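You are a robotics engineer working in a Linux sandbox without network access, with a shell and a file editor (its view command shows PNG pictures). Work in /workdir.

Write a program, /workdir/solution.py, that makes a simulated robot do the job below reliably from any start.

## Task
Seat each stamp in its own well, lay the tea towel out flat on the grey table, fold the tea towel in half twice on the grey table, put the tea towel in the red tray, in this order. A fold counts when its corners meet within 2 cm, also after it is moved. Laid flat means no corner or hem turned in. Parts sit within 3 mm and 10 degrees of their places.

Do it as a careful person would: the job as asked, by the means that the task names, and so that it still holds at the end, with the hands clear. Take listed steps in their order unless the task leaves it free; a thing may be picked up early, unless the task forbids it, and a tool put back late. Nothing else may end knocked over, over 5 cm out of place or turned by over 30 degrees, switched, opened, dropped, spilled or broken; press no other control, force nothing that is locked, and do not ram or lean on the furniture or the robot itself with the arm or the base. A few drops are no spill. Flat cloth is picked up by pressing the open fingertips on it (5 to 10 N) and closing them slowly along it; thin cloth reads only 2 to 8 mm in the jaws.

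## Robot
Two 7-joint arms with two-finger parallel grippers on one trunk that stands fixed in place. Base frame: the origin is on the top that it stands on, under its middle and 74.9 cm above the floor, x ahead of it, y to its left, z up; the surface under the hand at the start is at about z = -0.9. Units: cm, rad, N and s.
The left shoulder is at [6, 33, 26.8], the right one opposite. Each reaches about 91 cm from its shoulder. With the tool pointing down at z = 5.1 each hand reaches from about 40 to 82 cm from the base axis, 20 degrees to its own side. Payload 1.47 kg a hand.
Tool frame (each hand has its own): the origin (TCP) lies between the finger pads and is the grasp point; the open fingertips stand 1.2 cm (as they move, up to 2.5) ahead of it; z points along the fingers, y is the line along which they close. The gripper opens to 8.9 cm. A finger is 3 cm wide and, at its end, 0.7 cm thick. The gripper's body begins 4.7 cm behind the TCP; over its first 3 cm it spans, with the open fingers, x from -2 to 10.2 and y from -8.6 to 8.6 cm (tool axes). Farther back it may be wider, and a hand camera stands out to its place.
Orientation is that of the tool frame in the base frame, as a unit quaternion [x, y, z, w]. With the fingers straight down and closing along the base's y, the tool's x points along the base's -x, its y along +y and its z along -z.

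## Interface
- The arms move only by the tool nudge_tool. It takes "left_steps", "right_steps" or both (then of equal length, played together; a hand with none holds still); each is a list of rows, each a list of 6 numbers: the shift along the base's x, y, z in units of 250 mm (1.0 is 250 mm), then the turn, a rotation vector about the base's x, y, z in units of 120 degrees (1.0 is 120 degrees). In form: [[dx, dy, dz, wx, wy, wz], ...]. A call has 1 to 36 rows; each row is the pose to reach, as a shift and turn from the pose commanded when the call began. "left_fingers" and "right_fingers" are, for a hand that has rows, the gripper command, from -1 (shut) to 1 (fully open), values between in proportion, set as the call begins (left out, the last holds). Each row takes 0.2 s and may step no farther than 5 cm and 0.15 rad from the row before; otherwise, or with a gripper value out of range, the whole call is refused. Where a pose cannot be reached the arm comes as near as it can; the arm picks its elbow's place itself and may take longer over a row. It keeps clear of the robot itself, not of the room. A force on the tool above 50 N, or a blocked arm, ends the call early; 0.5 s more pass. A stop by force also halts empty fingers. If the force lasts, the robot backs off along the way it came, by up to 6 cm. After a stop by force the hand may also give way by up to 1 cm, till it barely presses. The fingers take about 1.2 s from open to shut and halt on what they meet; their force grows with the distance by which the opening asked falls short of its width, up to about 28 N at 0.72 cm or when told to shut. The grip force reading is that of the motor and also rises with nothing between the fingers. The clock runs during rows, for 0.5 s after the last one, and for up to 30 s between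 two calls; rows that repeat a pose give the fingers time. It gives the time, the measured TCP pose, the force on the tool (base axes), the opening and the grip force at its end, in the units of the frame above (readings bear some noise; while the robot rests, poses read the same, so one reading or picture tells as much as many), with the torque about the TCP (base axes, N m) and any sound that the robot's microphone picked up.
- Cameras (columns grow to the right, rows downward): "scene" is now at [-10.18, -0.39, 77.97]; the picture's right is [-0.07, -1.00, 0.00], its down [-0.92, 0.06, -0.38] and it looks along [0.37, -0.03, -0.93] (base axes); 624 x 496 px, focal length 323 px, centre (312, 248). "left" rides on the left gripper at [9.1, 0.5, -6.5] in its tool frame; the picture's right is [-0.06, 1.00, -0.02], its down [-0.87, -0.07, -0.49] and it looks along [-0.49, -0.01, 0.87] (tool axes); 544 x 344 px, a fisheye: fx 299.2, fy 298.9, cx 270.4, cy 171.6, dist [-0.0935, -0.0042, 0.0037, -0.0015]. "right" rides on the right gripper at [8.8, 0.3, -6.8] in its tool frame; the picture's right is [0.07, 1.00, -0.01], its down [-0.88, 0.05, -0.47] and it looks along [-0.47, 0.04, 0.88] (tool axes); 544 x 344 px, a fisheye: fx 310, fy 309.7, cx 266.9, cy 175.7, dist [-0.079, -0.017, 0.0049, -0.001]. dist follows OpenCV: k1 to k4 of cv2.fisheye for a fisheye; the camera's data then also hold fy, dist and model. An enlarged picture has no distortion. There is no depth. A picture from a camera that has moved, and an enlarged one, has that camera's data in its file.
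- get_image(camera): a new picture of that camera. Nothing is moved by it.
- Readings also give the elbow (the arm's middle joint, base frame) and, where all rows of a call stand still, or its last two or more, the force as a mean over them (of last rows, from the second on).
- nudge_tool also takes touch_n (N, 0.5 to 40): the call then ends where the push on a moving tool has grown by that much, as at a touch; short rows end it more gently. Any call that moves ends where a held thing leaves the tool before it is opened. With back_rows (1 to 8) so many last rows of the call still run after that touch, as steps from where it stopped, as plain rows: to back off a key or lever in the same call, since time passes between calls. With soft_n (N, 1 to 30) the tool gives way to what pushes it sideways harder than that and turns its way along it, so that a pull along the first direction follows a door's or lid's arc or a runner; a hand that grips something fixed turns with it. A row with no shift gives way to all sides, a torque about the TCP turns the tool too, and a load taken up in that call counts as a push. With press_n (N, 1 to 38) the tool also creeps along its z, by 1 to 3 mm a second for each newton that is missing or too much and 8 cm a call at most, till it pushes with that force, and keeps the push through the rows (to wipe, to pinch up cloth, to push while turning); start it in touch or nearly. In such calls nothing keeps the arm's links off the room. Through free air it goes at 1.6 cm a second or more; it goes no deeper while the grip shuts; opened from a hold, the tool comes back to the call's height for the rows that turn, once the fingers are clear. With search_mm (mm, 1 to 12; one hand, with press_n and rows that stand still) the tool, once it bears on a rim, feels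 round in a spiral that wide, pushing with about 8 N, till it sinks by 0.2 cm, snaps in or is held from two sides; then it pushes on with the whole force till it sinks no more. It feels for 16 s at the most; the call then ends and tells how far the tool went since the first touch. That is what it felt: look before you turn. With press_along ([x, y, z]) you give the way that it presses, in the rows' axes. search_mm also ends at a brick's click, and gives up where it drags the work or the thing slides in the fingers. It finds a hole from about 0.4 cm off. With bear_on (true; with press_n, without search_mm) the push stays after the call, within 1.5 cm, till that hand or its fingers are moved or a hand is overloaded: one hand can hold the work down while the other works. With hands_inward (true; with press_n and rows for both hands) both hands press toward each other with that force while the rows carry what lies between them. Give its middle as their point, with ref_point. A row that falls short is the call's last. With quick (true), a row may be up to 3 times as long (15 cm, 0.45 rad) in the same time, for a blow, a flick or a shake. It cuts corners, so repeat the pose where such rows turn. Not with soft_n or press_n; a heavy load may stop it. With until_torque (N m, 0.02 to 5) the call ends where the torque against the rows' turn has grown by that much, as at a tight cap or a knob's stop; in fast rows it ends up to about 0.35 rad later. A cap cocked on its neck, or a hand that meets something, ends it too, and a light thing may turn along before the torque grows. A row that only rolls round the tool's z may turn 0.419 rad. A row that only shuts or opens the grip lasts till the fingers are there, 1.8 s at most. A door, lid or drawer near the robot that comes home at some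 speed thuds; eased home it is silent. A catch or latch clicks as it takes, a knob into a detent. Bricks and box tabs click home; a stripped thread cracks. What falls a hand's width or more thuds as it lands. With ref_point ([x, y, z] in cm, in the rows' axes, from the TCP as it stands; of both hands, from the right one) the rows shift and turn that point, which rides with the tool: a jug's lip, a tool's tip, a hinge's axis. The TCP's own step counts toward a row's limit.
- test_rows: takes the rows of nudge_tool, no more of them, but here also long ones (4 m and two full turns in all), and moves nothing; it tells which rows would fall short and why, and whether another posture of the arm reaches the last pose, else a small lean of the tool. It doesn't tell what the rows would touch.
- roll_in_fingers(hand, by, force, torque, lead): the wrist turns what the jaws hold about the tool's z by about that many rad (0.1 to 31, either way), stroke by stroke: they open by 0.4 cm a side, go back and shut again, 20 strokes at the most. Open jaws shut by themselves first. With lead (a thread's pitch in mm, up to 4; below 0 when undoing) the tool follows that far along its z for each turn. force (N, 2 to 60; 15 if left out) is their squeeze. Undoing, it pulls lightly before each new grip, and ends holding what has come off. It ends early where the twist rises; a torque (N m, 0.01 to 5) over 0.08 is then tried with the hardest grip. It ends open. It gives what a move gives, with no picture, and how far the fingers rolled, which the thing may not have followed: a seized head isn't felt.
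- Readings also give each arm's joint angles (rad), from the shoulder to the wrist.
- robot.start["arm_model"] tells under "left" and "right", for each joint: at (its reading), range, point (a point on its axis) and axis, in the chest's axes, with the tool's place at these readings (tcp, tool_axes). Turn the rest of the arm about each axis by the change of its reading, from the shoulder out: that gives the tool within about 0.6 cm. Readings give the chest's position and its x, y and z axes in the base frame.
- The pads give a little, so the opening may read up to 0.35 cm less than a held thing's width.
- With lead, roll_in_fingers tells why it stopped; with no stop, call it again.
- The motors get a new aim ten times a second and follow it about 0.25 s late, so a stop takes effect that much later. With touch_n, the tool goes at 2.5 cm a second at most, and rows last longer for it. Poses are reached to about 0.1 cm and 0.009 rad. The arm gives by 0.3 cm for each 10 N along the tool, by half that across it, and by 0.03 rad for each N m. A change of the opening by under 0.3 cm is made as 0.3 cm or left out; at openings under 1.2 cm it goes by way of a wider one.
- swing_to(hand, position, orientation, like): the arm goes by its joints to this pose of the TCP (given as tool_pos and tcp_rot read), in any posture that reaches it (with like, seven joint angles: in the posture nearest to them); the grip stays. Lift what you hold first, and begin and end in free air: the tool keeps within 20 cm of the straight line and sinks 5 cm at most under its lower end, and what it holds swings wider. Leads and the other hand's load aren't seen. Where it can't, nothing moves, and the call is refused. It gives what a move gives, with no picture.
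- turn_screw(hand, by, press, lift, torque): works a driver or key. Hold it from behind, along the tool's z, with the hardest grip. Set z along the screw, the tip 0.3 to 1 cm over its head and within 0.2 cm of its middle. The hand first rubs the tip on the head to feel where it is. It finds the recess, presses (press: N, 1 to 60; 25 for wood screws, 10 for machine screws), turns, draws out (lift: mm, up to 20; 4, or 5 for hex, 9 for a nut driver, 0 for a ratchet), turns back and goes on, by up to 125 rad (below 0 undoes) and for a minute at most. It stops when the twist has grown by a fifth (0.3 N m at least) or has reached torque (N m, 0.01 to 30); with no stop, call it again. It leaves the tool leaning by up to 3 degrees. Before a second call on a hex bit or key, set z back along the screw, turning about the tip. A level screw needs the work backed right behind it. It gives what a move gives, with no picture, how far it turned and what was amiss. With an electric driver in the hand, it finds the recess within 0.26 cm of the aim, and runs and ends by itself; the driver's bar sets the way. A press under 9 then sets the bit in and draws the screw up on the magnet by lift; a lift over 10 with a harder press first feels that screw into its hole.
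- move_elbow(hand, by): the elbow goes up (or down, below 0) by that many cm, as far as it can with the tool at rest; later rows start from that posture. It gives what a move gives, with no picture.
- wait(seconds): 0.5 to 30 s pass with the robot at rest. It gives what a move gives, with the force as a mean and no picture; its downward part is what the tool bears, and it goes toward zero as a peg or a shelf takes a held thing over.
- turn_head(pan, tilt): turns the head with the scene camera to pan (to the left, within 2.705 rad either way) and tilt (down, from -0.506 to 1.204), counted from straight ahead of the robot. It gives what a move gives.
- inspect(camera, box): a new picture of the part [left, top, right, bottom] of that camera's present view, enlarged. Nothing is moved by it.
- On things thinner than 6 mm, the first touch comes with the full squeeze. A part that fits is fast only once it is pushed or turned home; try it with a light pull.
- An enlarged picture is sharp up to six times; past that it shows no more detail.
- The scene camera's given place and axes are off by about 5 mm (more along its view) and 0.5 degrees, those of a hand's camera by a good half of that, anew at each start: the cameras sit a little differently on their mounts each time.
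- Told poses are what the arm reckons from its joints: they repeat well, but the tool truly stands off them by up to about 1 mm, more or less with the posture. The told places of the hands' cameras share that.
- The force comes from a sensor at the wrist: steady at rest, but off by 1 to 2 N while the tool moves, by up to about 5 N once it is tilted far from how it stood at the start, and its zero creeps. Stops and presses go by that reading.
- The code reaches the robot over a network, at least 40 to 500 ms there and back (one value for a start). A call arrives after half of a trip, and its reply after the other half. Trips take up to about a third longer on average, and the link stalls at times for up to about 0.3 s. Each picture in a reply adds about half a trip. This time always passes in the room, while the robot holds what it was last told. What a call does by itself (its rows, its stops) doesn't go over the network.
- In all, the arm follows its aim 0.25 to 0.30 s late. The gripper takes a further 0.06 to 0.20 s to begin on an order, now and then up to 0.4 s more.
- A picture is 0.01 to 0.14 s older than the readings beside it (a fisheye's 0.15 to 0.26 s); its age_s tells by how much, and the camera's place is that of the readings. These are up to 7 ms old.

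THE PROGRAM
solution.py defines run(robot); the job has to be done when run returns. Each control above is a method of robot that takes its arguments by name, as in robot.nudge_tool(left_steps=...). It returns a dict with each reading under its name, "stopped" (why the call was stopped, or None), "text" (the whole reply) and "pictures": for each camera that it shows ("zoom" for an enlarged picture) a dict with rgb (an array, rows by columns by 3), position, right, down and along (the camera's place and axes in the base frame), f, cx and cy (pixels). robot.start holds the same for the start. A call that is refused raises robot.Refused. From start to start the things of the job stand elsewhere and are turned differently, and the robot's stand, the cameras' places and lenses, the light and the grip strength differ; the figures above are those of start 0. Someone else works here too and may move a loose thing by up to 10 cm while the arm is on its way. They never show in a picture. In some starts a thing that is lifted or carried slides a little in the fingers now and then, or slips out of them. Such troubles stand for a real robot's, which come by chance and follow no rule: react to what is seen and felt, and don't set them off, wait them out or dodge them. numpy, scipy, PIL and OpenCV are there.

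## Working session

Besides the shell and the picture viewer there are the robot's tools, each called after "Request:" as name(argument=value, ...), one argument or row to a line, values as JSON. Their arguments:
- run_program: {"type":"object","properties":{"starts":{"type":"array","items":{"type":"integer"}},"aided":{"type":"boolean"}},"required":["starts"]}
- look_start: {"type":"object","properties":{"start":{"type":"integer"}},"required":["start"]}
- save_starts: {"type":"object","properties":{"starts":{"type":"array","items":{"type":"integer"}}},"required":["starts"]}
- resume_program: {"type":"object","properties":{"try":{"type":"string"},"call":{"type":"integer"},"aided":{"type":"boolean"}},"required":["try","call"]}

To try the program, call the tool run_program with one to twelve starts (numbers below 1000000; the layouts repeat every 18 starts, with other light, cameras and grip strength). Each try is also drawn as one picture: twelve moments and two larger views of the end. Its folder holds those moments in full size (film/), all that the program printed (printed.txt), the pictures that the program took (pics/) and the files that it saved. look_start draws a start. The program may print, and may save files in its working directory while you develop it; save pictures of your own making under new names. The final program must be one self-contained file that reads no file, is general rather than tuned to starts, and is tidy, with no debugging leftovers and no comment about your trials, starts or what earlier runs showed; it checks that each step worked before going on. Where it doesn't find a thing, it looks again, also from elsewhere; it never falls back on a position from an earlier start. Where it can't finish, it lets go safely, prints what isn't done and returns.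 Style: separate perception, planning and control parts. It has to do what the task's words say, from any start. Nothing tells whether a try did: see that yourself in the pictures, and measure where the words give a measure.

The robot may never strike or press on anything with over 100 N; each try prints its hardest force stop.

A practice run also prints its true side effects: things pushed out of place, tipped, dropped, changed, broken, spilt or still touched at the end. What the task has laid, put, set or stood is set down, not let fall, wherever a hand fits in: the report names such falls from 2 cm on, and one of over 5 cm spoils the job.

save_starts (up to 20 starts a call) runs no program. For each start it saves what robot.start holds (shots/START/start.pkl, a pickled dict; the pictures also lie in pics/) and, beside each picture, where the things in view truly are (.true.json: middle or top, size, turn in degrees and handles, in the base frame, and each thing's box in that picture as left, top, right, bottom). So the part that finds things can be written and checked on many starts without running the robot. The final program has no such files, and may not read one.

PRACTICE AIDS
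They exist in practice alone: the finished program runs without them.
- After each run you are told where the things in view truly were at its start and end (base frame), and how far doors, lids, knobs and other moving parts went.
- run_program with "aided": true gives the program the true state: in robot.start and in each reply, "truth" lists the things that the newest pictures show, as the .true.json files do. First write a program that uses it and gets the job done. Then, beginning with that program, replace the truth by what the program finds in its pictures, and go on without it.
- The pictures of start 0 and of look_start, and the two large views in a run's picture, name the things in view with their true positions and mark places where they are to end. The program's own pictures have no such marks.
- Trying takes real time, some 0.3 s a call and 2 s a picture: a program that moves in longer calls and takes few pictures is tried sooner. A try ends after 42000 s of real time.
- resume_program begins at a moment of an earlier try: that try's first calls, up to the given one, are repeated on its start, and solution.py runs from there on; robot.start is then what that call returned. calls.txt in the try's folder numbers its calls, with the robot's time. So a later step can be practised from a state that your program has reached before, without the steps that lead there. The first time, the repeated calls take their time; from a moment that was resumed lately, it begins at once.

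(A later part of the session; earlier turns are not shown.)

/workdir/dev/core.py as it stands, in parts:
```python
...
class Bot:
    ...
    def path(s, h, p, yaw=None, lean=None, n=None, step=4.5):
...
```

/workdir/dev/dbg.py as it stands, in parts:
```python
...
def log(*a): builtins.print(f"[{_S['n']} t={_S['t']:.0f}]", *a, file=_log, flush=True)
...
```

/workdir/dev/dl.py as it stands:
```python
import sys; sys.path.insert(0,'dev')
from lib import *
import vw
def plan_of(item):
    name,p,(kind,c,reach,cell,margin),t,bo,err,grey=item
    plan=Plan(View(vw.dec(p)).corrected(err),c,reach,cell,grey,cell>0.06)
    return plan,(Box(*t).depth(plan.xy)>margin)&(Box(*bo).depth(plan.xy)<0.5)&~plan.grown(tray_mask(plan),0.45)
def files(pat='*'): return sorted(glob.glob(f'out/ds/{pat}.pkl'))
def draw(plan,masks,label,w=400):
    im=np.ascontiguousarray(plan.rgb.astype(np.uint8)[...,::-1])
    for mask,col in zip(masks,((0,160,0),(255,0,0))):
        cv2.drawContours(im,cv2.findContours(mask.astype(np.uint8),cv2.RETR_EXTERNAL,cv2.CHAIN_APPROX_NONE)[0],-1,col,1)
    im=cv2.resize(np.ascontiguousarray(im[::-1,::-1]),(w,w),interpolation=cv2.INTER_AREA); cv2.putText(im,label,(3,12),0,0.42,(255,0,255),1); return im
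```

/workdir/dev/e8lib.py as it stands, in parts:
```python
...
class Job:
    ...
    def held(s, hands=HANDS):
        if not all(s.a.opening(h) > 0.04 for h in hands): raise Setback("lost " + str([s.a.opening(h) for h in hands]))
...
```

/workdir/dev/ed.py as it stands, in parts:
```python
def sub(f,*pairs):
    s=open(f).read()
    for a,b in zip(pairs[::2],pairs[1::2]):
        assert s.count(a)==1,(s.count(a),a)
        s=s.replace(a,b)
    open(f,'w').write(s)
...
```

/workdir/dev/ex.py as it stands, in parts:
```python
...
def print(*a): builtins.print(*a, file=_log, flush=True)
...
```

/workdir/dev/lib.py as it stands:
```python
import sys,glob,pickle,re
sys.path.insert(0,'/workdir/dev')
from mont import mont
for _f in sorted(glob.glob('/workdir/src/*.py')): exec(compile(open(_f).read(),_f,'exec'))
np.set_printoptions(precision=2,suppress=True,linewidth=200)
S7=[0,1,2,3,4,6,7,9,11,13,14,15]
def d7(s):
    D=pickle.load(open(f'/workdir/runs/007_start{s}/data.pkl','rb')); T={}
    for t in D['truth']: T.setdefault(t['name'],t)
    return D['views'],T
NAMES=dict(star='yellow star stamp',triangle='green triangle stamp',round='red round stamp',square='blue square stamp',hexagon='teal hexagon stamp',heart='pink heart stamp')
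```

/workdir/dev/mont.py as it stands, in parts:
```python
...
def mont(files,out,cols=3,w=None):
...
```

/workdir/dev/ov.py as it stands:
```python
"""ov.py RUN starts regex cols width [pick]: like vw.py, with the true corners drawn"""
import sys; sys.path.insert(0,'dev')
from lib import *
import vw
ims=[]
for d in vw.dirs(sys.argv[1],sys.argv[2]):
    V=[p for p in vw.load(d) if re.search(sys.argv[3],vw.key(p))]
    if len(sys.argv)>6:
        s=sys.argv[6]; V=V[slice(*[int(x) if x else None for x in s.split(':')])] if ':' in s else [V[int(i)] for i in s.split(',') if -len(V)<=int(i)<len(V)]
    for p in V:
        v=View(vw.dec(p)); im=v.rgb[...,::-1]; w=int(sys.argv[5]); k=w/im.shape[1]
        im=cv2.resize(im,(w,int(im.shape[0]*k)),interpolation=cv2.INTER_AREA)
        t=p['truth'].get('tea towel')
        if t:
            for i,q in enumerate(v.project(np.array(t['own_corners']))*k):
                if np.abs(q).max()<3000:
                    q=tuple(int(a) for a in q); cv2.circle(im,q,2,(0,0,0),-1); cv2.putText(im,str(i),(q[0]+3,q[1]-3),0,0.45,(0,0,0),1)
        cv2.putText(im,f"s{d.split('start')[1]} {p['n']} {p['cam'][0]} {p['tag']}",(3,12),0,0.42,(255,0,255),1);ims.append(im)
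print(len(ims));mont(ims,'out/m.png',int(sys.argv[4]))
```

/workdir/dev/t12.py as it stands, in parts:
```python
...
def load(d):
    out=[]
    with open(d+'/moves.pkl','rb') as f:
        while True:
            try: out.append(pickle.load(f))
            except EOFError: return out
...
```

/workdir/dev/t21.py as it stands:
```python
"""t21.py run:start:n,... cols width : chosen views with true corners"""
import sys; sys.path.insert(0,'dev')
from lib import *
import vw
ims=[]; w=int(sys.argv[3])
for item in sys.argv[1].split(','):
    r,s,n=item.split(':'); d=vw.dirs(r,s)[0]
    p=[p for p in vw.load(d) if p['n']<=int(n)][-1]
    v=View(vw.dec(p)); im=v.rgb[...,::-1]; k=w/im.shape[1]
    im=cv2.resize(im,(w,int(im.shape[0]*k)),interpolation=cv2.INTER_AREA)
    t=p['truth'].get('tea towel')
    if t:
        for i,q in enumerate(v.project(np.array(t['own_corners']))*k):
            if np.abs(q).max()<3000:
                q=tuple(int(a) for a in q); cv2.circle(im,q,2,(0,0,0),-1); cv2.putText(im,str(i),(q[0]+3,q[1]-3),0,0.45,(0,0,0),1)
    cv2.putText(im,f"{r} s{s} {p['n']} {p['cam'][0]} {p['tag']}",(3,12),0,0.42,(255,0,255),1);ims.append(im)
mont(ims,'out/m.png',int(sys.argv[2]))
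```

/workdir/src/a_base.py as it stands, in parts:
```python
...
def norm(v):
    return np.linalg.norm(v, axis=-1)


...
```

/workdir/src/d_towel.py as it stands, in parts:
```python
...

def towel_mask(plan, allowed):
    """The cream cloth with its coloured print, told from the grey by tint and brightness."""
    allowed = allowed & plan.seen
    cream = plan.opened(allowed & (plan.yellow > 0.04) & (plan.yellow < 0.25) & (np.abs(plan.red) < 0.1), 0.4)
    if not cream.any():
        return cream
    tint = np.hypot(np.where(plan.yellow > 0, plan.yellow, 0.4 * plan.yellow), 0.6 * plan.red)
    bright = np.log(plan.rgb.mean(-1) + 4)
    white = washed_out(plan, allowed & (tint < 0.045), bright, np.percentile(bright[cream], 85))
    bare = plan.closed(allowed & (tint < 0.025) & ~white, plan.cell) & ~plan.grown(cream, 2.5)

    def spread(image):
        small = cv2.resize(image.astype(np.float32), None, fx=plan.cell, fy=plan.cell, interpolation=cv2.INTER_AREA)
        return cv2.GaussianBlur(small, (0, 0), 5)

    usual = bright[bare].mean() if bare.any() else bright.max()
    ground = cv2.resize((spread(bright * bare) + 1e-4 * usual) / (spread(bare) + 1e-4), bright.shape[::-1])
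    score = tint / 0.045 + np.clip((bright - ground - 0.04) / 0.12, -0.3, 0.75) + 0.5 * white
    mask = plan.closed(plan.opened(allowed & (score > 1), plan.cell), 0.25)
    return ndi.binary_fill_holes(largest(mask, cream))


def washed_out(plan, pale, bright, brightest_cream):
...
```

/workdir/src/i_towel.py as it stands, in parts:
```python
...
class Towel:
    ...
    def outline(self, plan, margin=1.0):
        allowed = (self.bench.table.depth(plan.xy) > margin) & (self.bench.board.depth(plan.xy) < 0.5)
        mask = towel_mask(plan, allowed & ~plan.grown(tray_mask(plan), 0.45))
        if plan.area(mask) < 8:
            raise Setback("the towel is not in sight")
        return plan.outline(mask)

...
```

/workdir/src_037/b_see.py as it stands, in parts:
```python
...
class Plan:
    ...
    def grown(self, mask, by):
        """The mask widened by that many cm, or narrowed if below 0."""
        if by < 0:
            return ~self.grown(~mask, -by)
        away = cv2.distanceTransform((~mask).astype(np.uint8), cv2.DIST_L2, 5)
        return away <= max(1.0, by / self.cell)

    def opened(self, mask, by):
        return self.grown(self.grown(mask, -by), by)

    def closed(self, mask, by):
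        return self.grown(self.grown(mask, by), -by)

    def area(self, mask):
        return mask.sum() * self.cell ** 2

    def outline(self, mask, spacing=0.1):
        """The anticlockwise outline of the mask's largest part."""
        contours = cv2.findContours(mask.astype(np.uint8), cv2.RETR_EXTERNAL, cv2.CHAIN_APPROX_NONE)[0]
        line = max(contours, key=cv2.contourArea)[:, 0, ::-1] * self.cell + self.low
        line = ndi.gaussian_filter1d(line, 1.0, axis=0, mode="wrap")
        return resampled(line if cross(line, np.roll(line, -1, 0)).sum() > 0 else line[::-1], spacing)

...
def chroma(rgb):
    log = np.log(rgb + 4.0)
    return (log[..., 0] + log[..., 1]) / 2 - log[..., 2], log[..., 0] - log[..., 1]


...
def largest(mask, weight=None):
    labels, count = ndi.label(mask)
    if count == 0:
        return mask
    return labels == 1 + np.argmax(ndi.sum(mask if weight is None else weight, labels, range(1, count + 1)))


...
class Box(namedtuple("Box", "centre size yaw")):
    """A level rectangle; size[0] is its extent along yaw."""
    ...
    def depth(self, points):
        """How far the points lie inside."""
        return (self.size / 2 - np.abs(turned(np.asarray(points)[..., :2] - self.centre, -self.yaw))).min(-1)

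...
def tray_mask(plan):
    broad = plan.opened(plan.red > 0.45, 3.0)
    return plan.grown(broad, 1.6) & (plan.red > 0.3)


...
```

```bash
cd /workdir && grep -h -B1 "hands would" runs/031_start1/log.txt runs/031_start8/log.txt | grep LOOK | cut -c1-150; cat > dev/t22.py <<'E'
from dl import *
want=sys.argv[1].split(','); ims=[]
for w in want:
    r,s,n=w.split(':')
    it=[it for it in pickle.load(open(f'out/ds/{int(r):03d}_start{s}.pkl','rb')) if it[1]['n']<=int(n)][-1]
    plan,allowed=plan_of(it); m=towel_mask(plan,allowed)
    ims+= [draw(plan,(m,),it[0],310)]+[cv2.resize(cv2.applyColorMap(np.uint8(np.clip(a*1500+80,0,255))[::-1,::-1],cv2.COLORMAP_JET),(310,310)) for a in (plan.yellow,plan.red)]
mont(ims,'out/m.png',6)
E
n1=$(grep -m1 "hands would" runs/031_start1/log.txt | sed 's/\[\([0-9]*\).*/\1/'); n8=$(grep -m1 "hands would" runs/031_start8/log.txt | sed 's/\[\([0-9]*\).*/\1/'); python3 dev/t22.py 38:21:70,38:21:89,38:25:71,31:1:$n1,31:8:$n8,38:35:388
```

```text
[561 t=922] LOOK 119 [([60.8, 1.8], 0.59, 'l')]
```

View /workdir/out/m.png

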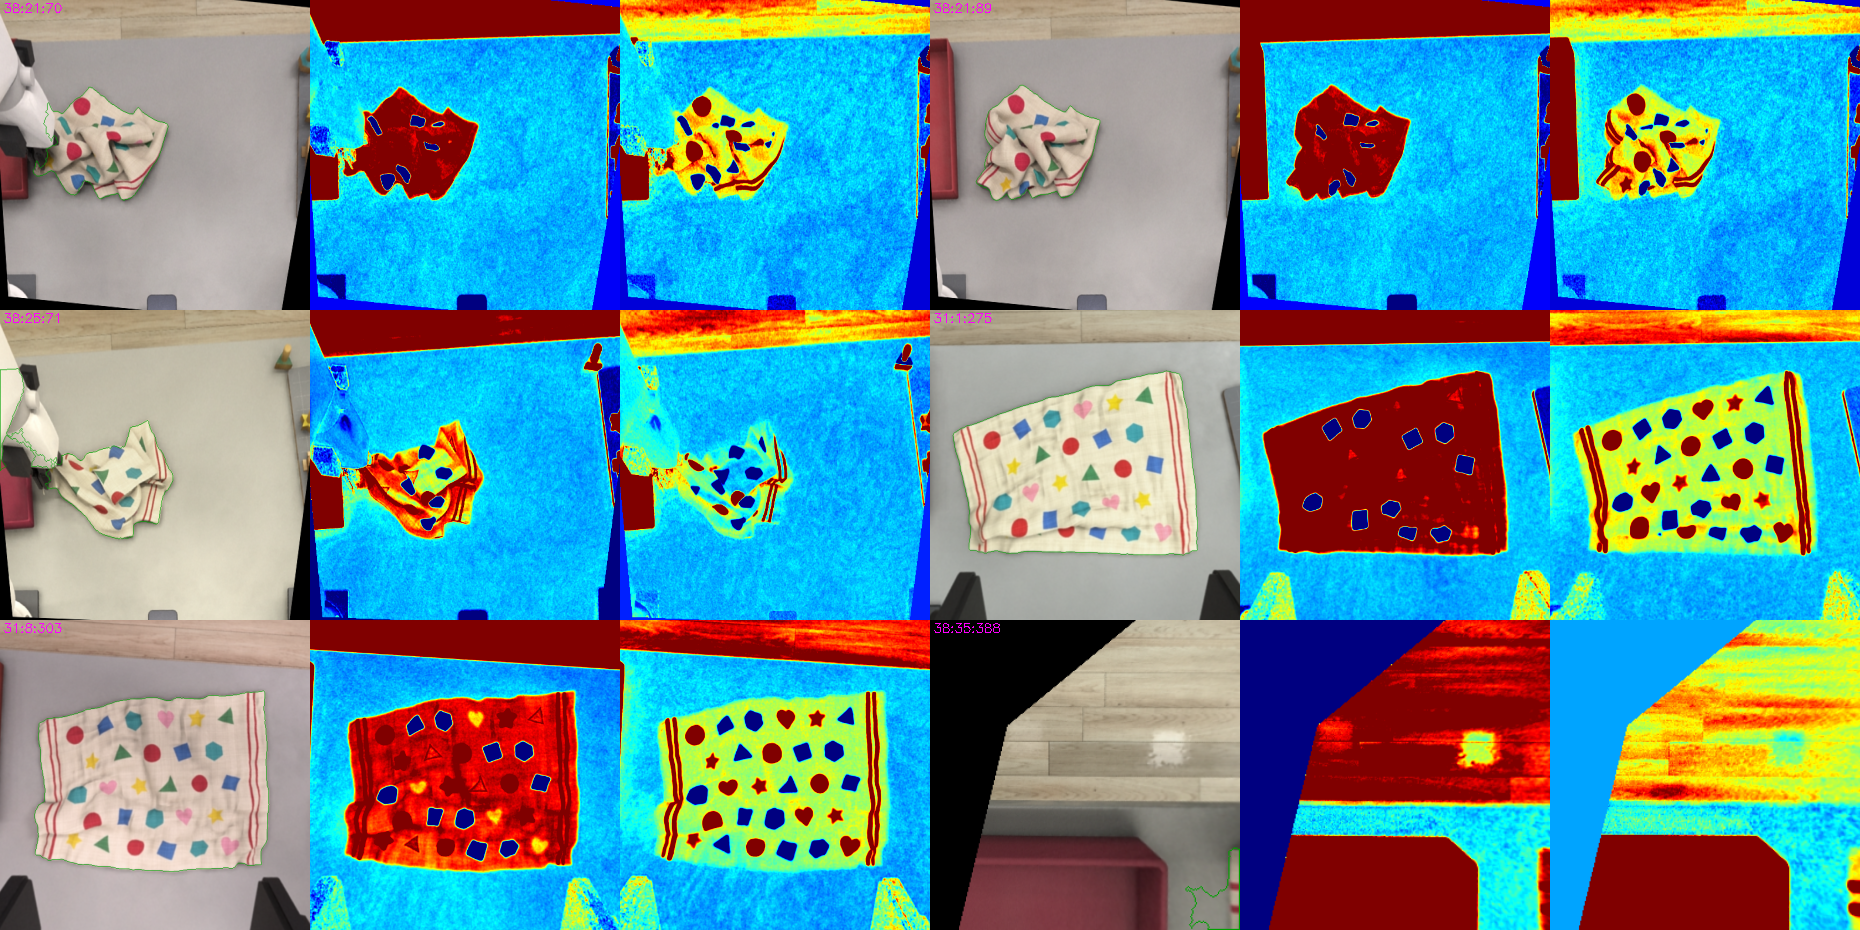

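```bash
cd /workdir && cat > dev/t23.py <<'E'
from dl import *
for f in files():
    L=[it for it in pickle.load(open(f,'rb')) if it[2][0]=='look']
    if len(L)<2: continue
    it=L[1]; plan,allowed=plan_of(it); held=np.array(it[1]['readings']['left_tool_pos'])
    o=plan.outline(towel_mask(plan,allowed&(plan.xy[...,1]<held[1]-3)))
    C=np.array(it[1]['truth']['tea towel']['own_corners'])[:,:2]
    r=[norm(o[(o@t).argmax()]-C[2]).round(1) for t in ((1,-.2),(1,-.5),(1,-.8),(1,-1.2))]
    far=o[norm(o-held[:2])>22]
    print(it[0],*r,'|',[float(norm(far[(far@t).argmax()]-C[2]).round(1)) for t in ((1,-.2),(1,-.5))],(C[2]-held[:2]).round(0),(o[(o@(1,-.8)).argmax()]-held[:2]).round(0))
E
python3 dev/t23.py; sed -n 140,260p src/b_see.py; cat src/f_plan.py | sed -n 1,25p
```

```text
31:0:267 4.8 4.9 4.9 4.9 | [4.8, 4.9] [ 13. -24.] [ 16. -27.]
31:1:229 4.3 4.3 9.7 9.8 | [4.3, 4.3] [ 17. -12.] [ 15. -21.]
31:11:218 3.4 4.0 4.1 4.2 | [3.4, 4.0] [ 18. -17.] [ 19. -21.]
31:13:216 3.0 2.1 2.7 2.8 | [3.0, 2.1] [ 11. -21.] [ 11. -24.]
31:2:218 4.1 4.5 4.5 4.6 | [4.1, 4.5] [ 15. -20.] [ 17. -24.]
31:3:275 3.5 3.5 3.5 3.5 | [3.5, 3.5] [ 15. -20.] [ 17. -23.]
31:4:284 4.4 4.5 4.5 4.5 | [4.4, 4.5] [ 17. -24.] [ 19. -28.]
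31:5:216 5.9 5.9 5.9 7.2 | [5.9, 5.9] [ 12. -22.] [ 16. -26.]
31:6:229 2.7 2.8 2.8 2.9 | [2.7, 2.8] [ 17. -18.] [ 19. -20.]
31:7:216 3.8 3.8 3.8 3.8 | [3.8, 3.8] [ 13. -17.] [ 16. -20.]
31:8:256 9.9 9.7 3.4 1.7 | [8.6, 8.6] [  5. -26.] [  8. -24.]
37:0:71 3.3 3.7 3.8 3.9 | [3.3, 3.7] [ 10. -26.] [ 12. -30.]
37:1:71 4.4 4.4 9.9 10.1 | [4.4, 4.4] [ 16. -11.] [ 15. -21.]
37:10:70 3.5 3.7 3.7 3.7 | [3.5, 3.7] [ 15. -23.] [ 17. -26.]
37:12:71 3.3 3.5 3.5 3.5 | [3.3, 3.5] [ 14. -21.] [ 16. -24.]
37:14:71 4.7 4.8 4.9 4.9 | [4.7, 4.8] [ 17. -21.] [ 20. -25.]
37:15:70 2.7 2.7 2.7 2.8 | [2.7, 2.7] [ 16. -22.] [ 17. -24.]
37:16:71 3.0 3.1 3.3 3.3 | [3.0, 3.1] [ 11. -24.] [ 11. -28.]
37:17:71 3.4 3.5 3.5 3.5 | [3.4, 3.5] [ 13. -24.] [ 15. -27.]
37:3:70 3.7 3.8 3.8 3.8 | [3.7, 3.8] [ 16. -20.] [ 19. -22.]
37:5:70 5.9 5.9 5.9 6.9 | [5.9, 5.9] [ 12. -22.] [ 16. -26.]
37:8:71 10.0 9.7 1.8 1.8 | [8.1, 3.4] [  5. -25.] [  7. -26.]
37:9:72 2.7 2.7 2.7 2.6 | [2.7, 2.7] [ 17. -17.] [ 19. -18.]
38:18:71 2.6 3.3 3.3 3.4 | [2.6, 3.3] [ 11. -26.] [ 12. -29.]
38:20:74 4.6 4.6 4.7 4.7 | [4.6, 4.6] [ 15. -20.] [ 18. -24.]
38:21:70 16.3 2.2 2.2 2.2 | [5.7, 2.2] [ 11. -22.] [ 12. -24.]
38:22:71 3.8 4.3 4.3 4.4 | [3.8, 4.3] [ 17. -24.] [ 19. -28.]
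38:24:71 2.2 2.3 2.3 2.3 | [2.2, 2.3] [ 17. -19.] [ 17. -21.]
38:25:71 2.7 2.7 2.7 2.7 | [2.7, 2.7] [ 13. -17.] [ 14. -20.]
38:26:71 3.8 4.1 4.2 4.3 | [3.8, 4.1] [ 15. -27.] [ 17. -31.]
38:27:72 3.9 3.9 3.9 3.9 | [3.9, 3.9] [ 18. -16.] [ 21. -19.]
38:29:70 4.9 4.9 4.9 4.9 | [4.9, 4.9] [ 18. -15.] [ 22. -18.]
38:31:71 3.1 3.5 3.7 3.7 | [3.1, 3.5] [ 14. -23.] [ 15. -26.]
38:34:70 4.6 4.2 3.0 3.1 | [4.6, 4.2] [ 11. -26.] [ 13. -28.]
38:35:71 3.3 3.7 3.7 3.7 | [3.3, 3.7] [ 13. -25.] [ 14. -28.]
        labels = ndi.label(mask)[0]
        areas = np.bincount(labels.ravel()) * self.cell ** 2
        return [labels == i for i in range(1, len(areas)) if least < areas[i] < most]

    def blurred(self, image, by):
        return cv2.GaussianBlur(image.astype(np.float32), (0, 0), by / self.cell)


def chroma(rgb):
    log = np.log(rgb + 4.0)
    return (log[..., 0] + log[..., 1]) / 2 - log[..., 2], log[..., 0] - log[..., 1]


def resampled(loop, spacing):
    loop = np.vstack([loop, loop[:1]])
    along = np.r_[0, np.cumsum(norm(np.diff(loop, axis=0)))]
    ticks = np.arange(0, along[-1], spacing)
    return np.c_[np.interp(ticks, along, loop[:, 0]), np.interp(ticks, along, loop[:, 1])]


def largest(mask, weight=None):
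    labels, count = ndi.label(mask)
    if count == 0:
        return mask
    return labels == 1 + np.argmax(ndi.sum(mask if weight is None else weight, labels, range(1, count + 1)))


def hull(mask):
    if not mask.any():
        return mask
    corners = cv2.convexHull(np.argwhere(mask)[:, ::-1].astype(np.int32))
    return cv2.fillConvexPoly(np.zeros(mask.shape, np.uint8), corners, 1) > 0


class Box(namedtuple("Box", "centre size yaw")):
    """A level rectangle; size[0] is its extent along yaw."""

    @classmethod
    def around(cls, points):
        """The least one around the points, with its yaw within 45 degrees of x."""
        centre, size, degrees = cv2.minAreaRect(np.asarray(points, np.float32))
        swapped = round(degrees / 90) % 2
        return cls(np.array(centre), np.array(size[::-1] if swapped else size),
                   np.radians(degrees - 90 * round(degrees / 90)))

    def point(self, ahead, left):
        """The point at those fractions (-1 to 1) of the half extents."""
        return self.centre + turned(self.size / 2 * (ahead, left), self.yaw)

    def lengthwise(self, about):
        """The same rectangle, with its yaw along its long side and as near as can be to about."""
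        yaw = self.yaw + (np.pi / 2 if self.size[1] > self.size[0] else 0.0)
        return Box(self.centre, np.sort(self.size)[::-1], about + wrap(yaw - about, np.pi))

    def corners(self):
        return np.array([self.point(*f) for f in ((1, 1), (-1, 1), (-1, -1), (1, -1))])

    def depth(self, points):
        """How far the points lie inside."""
        return (self.size / 2 - np.abs(turned(np.asarray(points)[..., :2] - self.centre, -self.yaw))).min(-1)

    def edge(self, ahead):
        """The far (1) or near (-1) edge, with the inside as its positive side."""
        return Line(self.point(ahead, 0), -ahead * direction(self.yaw))


# ======================================================================================
# Perception: table and tray
# ======================================================================================

TABLE_DEPTH = 79.0
EDGE_ROUNDING = 0.35      # the table's edge lies so far beyond its level top
TRAY_HEIGHT, TRAY_FLOOR = 2.9, 0.4


def bare_table(plan):
    grey = plan.seen & (np.abs(plan.yellow) < 0.03) & (np.abs(plan.red) < 0.04)
    return largest(plan.opened(plan.closed(grey, plan.cell), 0.6))


def find_table(plan):
    """The table's top, from its far edge and its ends."""
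    bare = bare_table(plan)
    rim = plan.xy[bare & (np.cumsum(bare[::-1], 0)[::-1] == 1)]
    yaws = np.arange(-0.3, 0.3, 0.002)
    depths = direction(yaws) @ rim.T
    middles = np.median(depths, 1)
    best = np.exp(-((depths - middles[:, None]) / 0.4) ** 2).sum(1).argmax()
    right, left = np.percentile(turned(plan.xy[bare], -yaws[best])[:, 1], (0.1, 99.9))
    centre = turned((middles[best] - TABLE_DEPTH / 2, (left + right) / 2), yaws[best])
    return Box(centre, np.array([TABLE_DEPTH, left - right]), yaws[best])


def with_edge_of(table, seen):
    """The table, moved so that its far edge lies where a closer picture shows it."""
    if np.abs(table.edge(1).distance(seen.corners()[[0, 3]])).max() > 3:
        return table
    aside = turned(table.centre - seen.centre, -seen.yaw)[1]
    return Box(seen.centre + turned((EDGE_ROUNDING, aside), seen.yaw), table.size, seen.yaw)


def tray_mask(plan):
    broad = plan.opened(plan.red > 0.45, 3.0)
    return plan.grown(broad, 1.6) & (plan.red > 0.3)


def find_tray(plan):
    """The outline of the tray, empty or loaded, or None: where both its floor and its rim can be."""
    for red in (largest(tray_mask(plan)), hull(largest(plan.red > 0.4))):
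        red &= plan.sample(red, plan.view.slide(at(plan.xy, plan.z + TRAY_HEIGHT), plan.z)) > 0.5
        box = Box.around(plan.xy[red]) if plan.area(red) > 450 else None
        if box and 19.5 < box.size.min() < 28 and 25 < box.size.max() < 34:
            return box
    return None


def load_of(tray, plan):
    """The outline of what lies in the tray, or None."""
    pale = largest(plan.opened(plan.closed((tray.depth(plan.xy) > 0) & plan.seen & (plan.red < 0.3), 0.4), 1.5))
    return Box.around(plan.xy[pale]).lengthwise(tray.yaw) if plan.area(pale) > 50 else None

# ======================================================================================
# Planning
# ======================================================================================

CAMERA = np.array([9.0, 0.0, -6.7])       # about where a hand's camera sits in its tool frame
GRASP_HEIGHT = TIP + 0.55                 # of the TCP over a stamp's face


def viewpoint(hand, target, distance, slant, yaw=0.0, lean=(0.0, 0.0)):
    """The pose from which the hand's camera sees the target, slant rad off the fingers' direction."""
    sight = CAMERA + distance * np.array([-np.sin(slant), 0.0, np.cos(slant)])
    position = target - tool_axes(yaw, lean) @ sight
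    for _ in range(6):
        position = (position + target - tool_axes(yaw, lean + reach_lean(hand, position)) @ sight) / 2
    return Pose(position, yaw, lean)


def free_spot(plan, free, near, enough=6.0):
    """A point with free table all around it, close to near."""
    room = ndi.distance_transform_edt(np.pad(free, 1))[1:-1, 1:-1] * plan.cell
    room = np.minimum(room, enough) - 0.1 * norm(plan.xy - near)
    return plan.xy[np.unravel_index(room.argmax(), room.shape)]


class Hold(namedtuple("Hold", "hand offset axes")):
```

```bash
cd /workdir; cat dev/rel.py; for st in FOLD1 FOLD2 LOADED; do echo $st; python3 dev/rel.py 38 all $st; done; python3 - <<'E'
import pickle,glob,re,numpy as np
for d in sorted(glob.glob('runs/038_start*')):
    ns=[int(re.match(r'\[(\d+)',l).group(1)) for l in open(d+'/log.txt') if 'FEET' in l]
    M=[]
    with open(d+'/moves.pkl','rb') as f:
        while True:
            try: M.append(pickle.load(f))
            except EOFError: break
    print(d[-2:],[[round(([m for m in M if m['n']<=n][-1])['after'][h+'_joint angles'][5],2) for h in('left','right')] for n in ns])
E
```

```text
"""rel.py RUN starts|all [stages e.g. 123] [first stage]: true corners relative to the fingertips (s, p) and to each other (b, l), table frame"""
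import sys,re,glob,numpy as np
sys.path.insert(0,'dev')
from vw import dirs
def turned(v,a): c,s=np.cos(a),np.sin(a); return np.array([v[0]*c-v[1]*s,v[0]*s+v[1]*c,v[2]])
f=lambda v:'(%.1f %.1f %.1f)'%tuple(v)
stages=sys.argv[3] if len(sys.argv)>3 else '123'
for D in dirs(sys.argv[1],sys.argv[2]):
    st=int(sys.argv[4]) if len(sys.argv)>4 else 0;out='';s=re.findall(r'start(\d+)',D)[0]
    for l in open(D+'/log.txt'):
        tag=l.split('] ')[1].split()[0] if '] ' in l else ''
        if tag=='FLAT': st=0
        if tag in('SCOOP','FEET'):
            H=eval(l.split(tag)[1]); st+=tag=='SCOOP'
        if tag in('scooped','released','laid') and str(min(st,3)) in stages and ' C ' in l and st:
            C=np.array(eval(l.split(' C ')[1].split(' yaw')[0])); yaw=float(l.split(' yaw ')[1].split()[0])
            if tag=='scooped':
                dist=np.linalg.norm(C[:,None]-np.array([h[1] for h in H]),axis=-1)
                held=sorted([(i,dist[i].argmin()) for i in range(4) if dist[i].min()<9],key=lambda a:(a[1],-C[a[0],2])); rest=[i for i in range(4) if i not in dict(held)]
                out+=f'\ns{s} #{st} '+' '.join(str(h[2]) for h in H)
            if tag=='scooped': out+=f' {tag[0]} '+''.join(f(turned(C[i]-H[h][1],-yaw)) for i,h in held)
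            elif st==1: out+=f' {tag[0]} '+''.join(f(turned(C[i]-C[min(rest,key=lambda j:np.linalg.norm(C[j]-C[i]))],-yaw)) for i,h in held)
            else: out+=f' {tag[0]} '+''.join(f(turned(C[i]-C[C[:,2].argmin()],-yaw)) for i in np.argsort(-C[:,2])[:3])+' all %.1f'%np.linalg.norm(C-C[:,None],axis=-1).max()
    print(out.strip())
FOLD1
s18 #1 0.23 0.33 s (0.3 -0.5 0.3)(0.8 0.2 1.4) r (0.8 -1.2 1.2)(-0.3 0.9 1.6) l (0.7 -1.1 1.1)(-0.1 0.8 1.6)
s20 #1 0.2 0.2 s (0.7 1.1 1.6)(0.7 -0.7 1.5) r (-0.2 -0.2 1.0)(-0.1 0.0 1.3) l (-0.2 -0.3 0.9)(-0.5 0.1 0.1)

s22 #1 0.2 0.2 s (0.9 1.0 1.8)(0.7 -0.7 1.6) r (0.3 -1.0 1.4)(0.7 -0.2 1.9) l (0.3 -1.1 1.3)(0.2 -0.2 1.2)
s24 #1 0.2 0.2 s (0.9 0.3 1.8)(0.8 -0.7 1.7) r (0.1 -0.3 0.2)(-0.0 0.2 0.7) l (0.2 -0.3 0.2)(-0.2 0.2 0.4)
s25 #1 0.2 0.2 s (0.7 1.2 1.6)(0.8 -0.5 1.8) r (6.0 -0.2 0.8)(4.8 0.4 1.8) l (5.8 -0.2 0.7)(4.5 1.0 0.4)

s27 #1 0.21 0.21 s (0.9 1.3 1.9)(0.9 -0.8 1.8) r (-0.1 1.3 0.6)(-1.2 1.4 2.6) l (0.0 1.3 0.6)(-1.7 0.9 1.7)
s29 #1 0.29 0.29 s (0.8 0.3 1.6)(0.9 -0.6 2.0) r (4.4 -1.0 1.7)(5.1 0.3 1.7) l (4.3 -1.3 1.7)(5.2 -0.1 0.9)
s31 #1 1.15 0.19 s (1.1 1.0 0.9)(0.8 -0.9 1.6) r (0.6 -0.2 1.7)(-0.0 0.4 1.0) l (0.6 -0.3 1.5)(-0.1 0.4 0.8)
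s34 #1 0.19 0.19 s (0.8 0.7 1.6)(0.9 -1.4 2.0) r (-0.3 0.2 0.7)(0.2 -0.0 1.9) l (-0.2 0.1 0.4)(0.0 0.0 1.6)
s35 #1 0.2 0.2 s (0.9 0.6 1.6)(0.8 -0.9 1.8) r (-0.1 -0.2 0.3)(0.0 -0.2 0.2) l (0.0 -0.3 0.3)(0.1 -0.2 0.2)
FOLD2
s18 #2 0.26 0.23 s (0.6 1.2 1.4)(0.5 0.7 1.3) r (1.1 0.4 1.7)(0.2 0.1 1.6)(1.1 -0.2 0.8) all 2.0 l (0.4 0.1 1.3)(-0.4 -0.0 1.3)(0.8 -0.4 0.4) all 1.6
s20 #2 0.27 0.27 s (0.5 1.2 1.5)(0.6 0.8 1.4) r (0.4 0.4 0.6)(0.2 0.5 0.1)(0.4 0.7 0.1) all 0.8 l (0.4 0.4 0.6)(0.2 0.5 0.1)(0.4 0.7 0.1) all 0.8

s22 #2 0.28 0.25 s (0.7 1.5 1.7)(0.6 1.3 1.7) r (-0.0 0.2 1.0)(0.0 0.0 0.5)(-0.3 -0.4 0.1) all 1.1 l (-0.2 0.3 0.8)(0.0 0.0 0.5)(-0.3 -0.4 0.1) all 1.0
s24 #2 0.28 0.25 s (0.6 1.7 1.6)(0.6 2.0 1.3) r (0.3 1.1 0.4)(0.2 0.9 0.3)(0.2 0.2 0.1) all 1.2 l (0.2 1.1 0.4)(0.2 0.9 0.3)(0.2 0.1 0.1) all 1.2
s25 #2 0.24 0.24 s (0.9 -4.0 1.8)(0.8 1.6 1.6) r (0.1 -5.5 0.5)(0.7 -5.1 0.4)(0.7 -0.1 0.2) all 5.5 l (0.1 -5.4 0.5)(0.7 -5.0 0.4)(0.7 0.1 0.2) all 5.5

s27 #2 0.29 1.2 s (1.1 1.1 2.2)(0.4 1.4 0.8) r (2.0 1.3 1.5)(0.7 1.6 1.2)(0.4 1.0 1.0) all 2.8 l (1.9 1.4 1.3)(0.6 1.7 0.9)(0.4 1.1 0.8) all 2.7
s29 #2 0.21 0.23 s (0.8 1.0 1.7)(-0.9 -4.0 1.3) r (0.0 -5.2 0.4)(1.1 -0.3 0.2)(5.7 -12.1 0.2) all 13.4 l (-0.1 -5.3 0.4)(1.0 -0.4 0.2)(5.6 -12.2 0.2) all 13.4
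s31 #2 0.24 0.24 s (0.6 0.6 1.6)(0.6 0.9 1.5) r (0.0 -0.2 1.2)(0.0 -0.4 0.5)(0.5 0.0 0.1) all 1.2 l (-0.1 -0.2 0.9)(0.0 -0.3 0.3)(0.0 0.0 0.0) all 1.1
s34 #2 0.29 0.29 s (0.9 1.4 1.9)(0.7 1.6 1.3) r (-0.1 0.2 1.1)(-0.1 0.1 0.2)(-1.1 -0.2 0.1) all 1.5 l (-0.4 0.1 0.9)(-0.2 0.0 0.1)(-1.2 -0.2 0.1) all 1.2
s35 #2 0.33 0.25 s (0.7 1.3 1.5)(0.8 1.5 1.4) r (-0.4 0.3 0.9)(-0.4 0.3 0.4)(-0.1 -0.2 0.1) all 1.0 l (-0.5 0.4 0.9)(-0.4 0.3 0.4)(-0.1 -0.1 0.1) all 1.1
LOADED












18 [[0.39, 0.4], [0.29, 0.28], [0.94, 1.12]]
20 [[0.4, 0.43], [0.29, 0.31], [0.91, 1.3]]
21 []
22 [[0.42, 0.41], [0.33, 0.31], [0.95, 1.16]]
24 [[0.39, 0.39], [0.29, 0.28], [0.96, 1.24]]
25 [[0.38, 0.38], [0.33, 0.28], [0.9, 1.2]]
26 []
27 [[0.4, 0.41], [0.29, 0.3], [0.92, 1.16]]
29 [[0.38, 0.37], [0.28, 0.27], [0.91, 1.17]]
31 [[0.41, 0.39], [0.3, 0.27], [0.95, 1.15]]
34 [[0.41, 0.41], [0.4, 0.29], [0.91, 1.3]]
35 [[0.4, 0.41], [0.37, 0.3]]
```

```bash
cd /workdir && python3 - <<'E'
import pickle,glob,re,numpy as np
for d in sorted(glob.glob('runs/038_start*')):
    ns=[int(re.match(r'\[(\d+)',l).group(1)) for l in open(d+'/log.txt') if 'SPAN 3' in l]
    M=[]
    with open(d+'/moves.pkl','rb') as f:
        while True:
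            try: M.append(pickle.load(f))
            except EOFError: break
    for n in ns[:1]:
        i=max(k for k,m in enumerate(M) if m['n']<=n)
        print(d[-2:],[(round(float(np.linalg.norm(np.subtract(a['left_tool_pos'],a['right_tool_pos']))),1),a['left_wrist_force'][1],a['right_wrist_force'][1]) for a in (M[i]['before'],M[i]['after'],M[i+1]['after'])], (M[i]['after']['stopped'] or '')[:90])
E
cat dev/ed.py; grep -h "LOADED\|HOME" runs/038*/log.txt | cut -c1-80
```

```text
18 [(32.6, 0.3, 0.0), (34.8, -1.8, 1.8), (34.2, 0.2, -0.1)] stopped in row 7 (left hand): the force on the tool changed by as much as was asked; the c
20 [(24.9, 0.0, 0.0), (36.2, -2.2, 2.0), (34.7, -1.0, 0.7)] stopped in row 22 (left hand): the force on the tool changed by as much as was asked; the 
22 [(32.5, -0.4, 0.2), (34.9, -1.9, 1.8), (34.2, -0.3, 0.2)] stopped in row 7 (left hand): the force on the tool changed by as much as was asked; the c
24 [(32.2, -0.6, 0.1), (34.9, -2.3, 2.0), (34.2, -0.4, -0.2)] stopped in row 7 (left hand): the force on the tool changed by as much as was asked; the c
25 [(32.7, 0.2, 0.0), (33.9, -2.4, 2.3), (33.3, -0.9, 1.2)] stopped in row 5 (left hand): the force on the tool changed by as much as was asked; the c
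26 [(31.6, -0.1, -0.3), (34.9, -2.0, 1.7), (34.2, -0.7, 0.3)] stopped in row 8 (left hand): the force on the tool changed by as much as was asked; the c
27 [(32.9, -0.1, 0.1), (34.8, -2.3, 2.0), (34.1, -0.3, 0.4)] stopped in row 6 (right hand): the force on the tool changed by as much as was asked; the 
29 [(32.5, -0.3, 0.5), (34.9, -2.8, 2.3), (34.3, -0.2, 0.4)] stopped in row 7 (left hand): the force on the tool changed by as much as was asked; the c
31 [(31.4, -0.2, 0.1), (33.3, -1.7, 1.7), (32.7, -0.3, 0.4)] stopped in row 6 (right hand): the force on the tool changed by as much as was asked; the 
34 [(25.3, -0.2, -0.2), (30.8, -1.7, 1.5), (29.2, -1.5, 0.0)] stopped in row 12 (left hand): the force on the tool changed by as much as was asked; the 
35 [(32.5, -0.4, -0.1), (34.9, -2.6, 1.8), (34.3, -0.3, 0.0)] stopped in row 7 (left hand): the force on the tool changed by as much as was asked; the c
def sub(f,*pairs):
    s=open(f).read()
    for a,b in zip(pairs[::2],pairs[1::2]):
        assert s.count(a)==1,(s.count(a),a)
        s=s.replace(a,b)
    open(f,'w').write(s)
def between(f,a,b,new):
    s=open(f).read(); assert s.count(a)==1,(s.count(a),a)
    i=s.index(a); j=s.index(b,i+1) if b else len(s)
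    open(f,'w').write(s[:i]+new+s[j:])
[377 t=582] LOADED d03 d12 d01 d32 [1.0, 1.7, 1.2, 1.7] all 1.7 0.25 C [[53.1, 1
[402 t=614] HOME d03 d12 d01 d32 [0.9, 1.7, 1.2, 1.6] all 1.7 0.25 C [[57.0, 18.
[358 t=530] LOADED d03 d12 d01 d32 [0.5, 0.3, 1.0, 0.7] all 1.0 0.25 C [[53.7, 1
[383 t=558] HOME d03 d12 d01 d32 [0.5, 0.3, 0.9, 0.7] all 0.9 0.25 C [[49.4, 28.
[380 t=662] LOADED d03 d12 d01 d32 [0.7, 1.0, 1.1, 0.4] all 1.1 0.25 C [[53.6, 1
[405 t=699] HOME d03 d12 d01 d32 [0.8, 0.9, 1.1, 0.3] all 1.1 0.25 C [[54.3, 16.
[381 t=633] LOADED d03 d12 d01 d32 [0.4, 0.4, 1.6, 0.8] all 1.6 0.25 C [[53.5, 1
[406 t=668] HOME d03 d12 d01 d32 [0.4, 0.3, 1.6, 0.9] all 1.6 0.26 C [[55.4, 22.
[603 t=1001] LOADED d03 d12 d01 d32 [4.6, 6.2, 0.3, 1.6] all 6.2 0.24 C [[53.7, 
[628 t=1035] HOME d03 d12 d01 d32 [4.6, 6.1, 0.4, 1.5] all 6.1 0.24 C [[51.6, 19
[573 t=1005] LOADED d03 d12 d01 d32 [1.3, 7.5, 0.8, 7.3] all 7.5 0.25 C [[52.7, 
[598 t=1037] HOME d03 d12 d01 d32 [1.2, 7.5, 0.7, 7.4] all 7.5 0.26 C [[54.7, 24
[395 t=609] LOADED d03 d12 d01 d32 [12.3, 6.1, 1.5, 7.9] all 13.3 0.25 C [[52.9,
[420 t=641] HOME d03 d12 d01 d32 [12.2, 5.9, 1.5, 7.9] all 13.2 0.25 C [[52.3, 2
[400 t=656] LOADED d03 d12 d01 d32 [0.6, 0.2, 0.8, 0.7] all 0.8 0.25 C [[53.7, 1
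[425 t=690] HOME d03 d12 d01 d32 [0.5, 0.2, 0.8, 0.6] all 0.8 0.25 C [[59.2, 15.
[369 t=553] LOADED d03 d12 d01 d32 [0.8, 0.2, 0.7, 0.4] all 0.8 0.26 C [[53.1, 1
[394 t=584] HOME d03 d12 d01 d32 [0.8, 0.1, 0.7, 0.4] all 0.8 0.26 C [[49.4, 20.
```

```bash
cd /workdir && python3 dev/ov.py 38 27,18,24 'put_in_tray g (<lambda>|measure)|left.*_load' 6 310 -6:
```

```text
18
```

View /workdir/out/m.png

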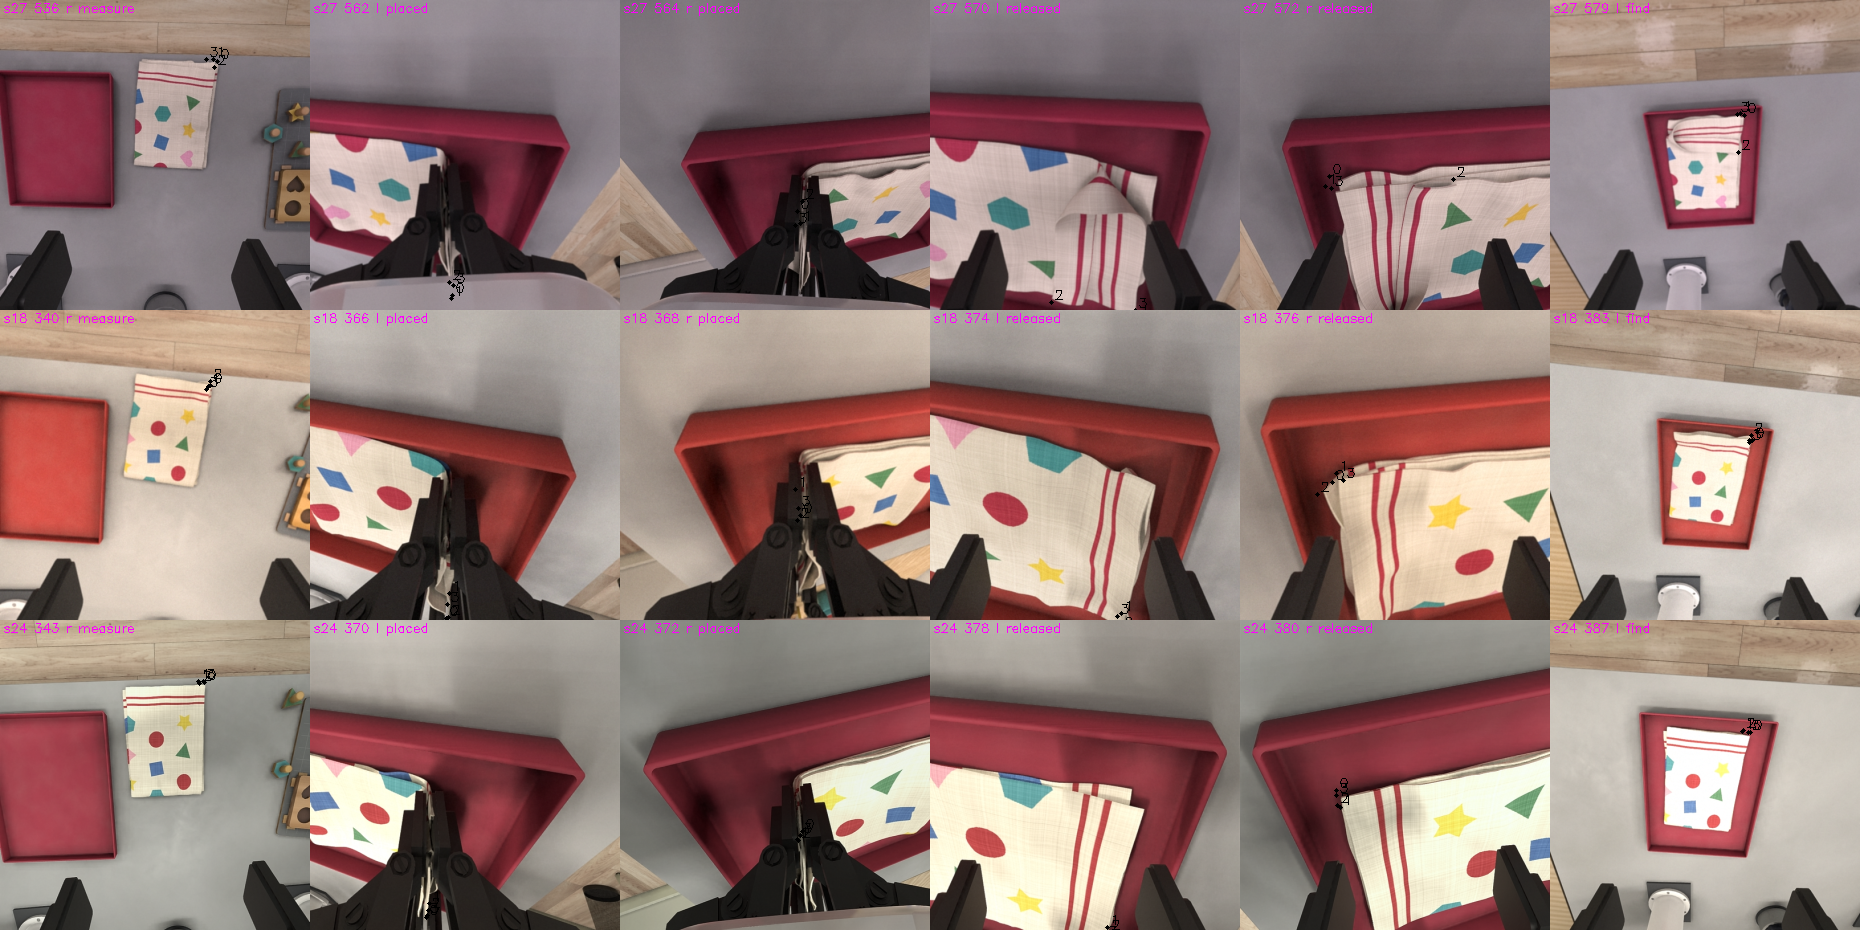

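```bash
cd /workdir && cp -r src src_038
python3 - <<'E'
import sys; sys.path.insert(0,'dev')
from ed import *
sub('src/d_towel.py',
'''def towel_mask(plan, allowed):
    """The cream cloth with its coloured print, told from the grey by tint and brightness."""
    allowed = allowed & plan.seen
''','''def towel_mask(plan, allowed):
    """The cream cloth with its coloured print, told from the grey by tint and brightness."""
    tray = tray_mask(plan)
    allowed = allowed & plan.seen & ~plan.grown(tray, 0.45)
''',
'''    score = tint / 0.045 + np.clip((bright - ground - 0.04) / 0.12, -0.3, 0.75) + 0.5 * white
    mask = plan.closed(plan.opened(allowed & (score > 1), plan.cell), 0.25)
    return ndi.binary_fill_holes(largest(mask, cream))
''','''    score = tint / 0.045 + np.clip((bright - ground - 0.04) / 0.12, -0.3, 0.75) + 0.5 * white
    red_glow, fingers = plan.grown(tray, 6), bright < ground - 1.0
    mask = plan.closed(plan.opened(allowed & ~fingers & (score > 1 + 0.45 * red_glow), plan.cell), 0.25)
    return ndi.binary_fill_holes(largest(mask & plan.grown(plan.opened(mask, 0.45), 0.4), cream))
''')
sub('src/i_towel.py',
'''        allowed = (self.bench.table.depth(plan.xy) > margin) & (self.bench.board.depth(plan.xy) < 0.5)
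        mask = towel_mask(plan, allowed & ~plan.grown(tray_mask(plan), 0.45))
''','''        mask = towel_mask(plan, (self.bench.table.depth(plan.xy) > margin) & (self.bench.board.depth(plan.xy) < 0))
''')
E
cat > dev/t16.py <<'E'
from dl import *
from multiprocessing import Pool
new=towel_mask
G=dict(globals()); exec(open('src_038/d_towel.py').read(),G); old=G['towel_mask']
def one(f):
    ims=[]
    for it in pickle.load(open(f,'rb')):
        plan,allowed=plan_of(it); a,b=old(plan,allowed),new(plan,allowed&(Box(*it[4]).depth(plan.xy)<0))
        d=plan.area(plan.opened(a^b,0.15))
        ims.append((d,draw(plan,(a,b),f"{it[0]} {it[2][0]} {d:.1f}",270) if d>0.3 else None))
    return ims
ims=sum(Pool(4).map(one,files(sys.argv[1])),[]); N=len(ims); ims=sorted([i for i in ims if i[0]>0.3],key=lambda x:-x[0])
print(N,len(ims)); mont([i for _,i in ims[:28]],'out/m.png',7)
E
nproc; cat dev/lib.py; time python3 dev/t16.py '03[78]*'
```

```text
2
import sys,glob,pickle,re
sys.path.insert(0,'/workdir/dev')
from mont import mont
for _f in sorted(glob.glob('/workdir/src/*.py')): exec(compile(open(_f).read(),_f,'exec'))
np.set_printoptions(precision=2,suppress=True,linewidth=200)
S7=[0,1,2,3,4,6,7,9,11,13,14,15]
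def d7(s):
    D=pickle.load(open(f'/workdir/runs/007_start{s}/data.pkl','rb')); T={}
    for t in D['truth']: T.setdefault(t['name'],t)
    return D['views'],T
NAMES=dict(star='yellow star stamp',triangle='green triangle stamp',round='red round stamp',square='blue square stamp',hexagon='teal hexagon stamp',heart='pink heart stamp')
655 101
real	0m43.176s
user	1m22.063s
sys	0m1.345s
```

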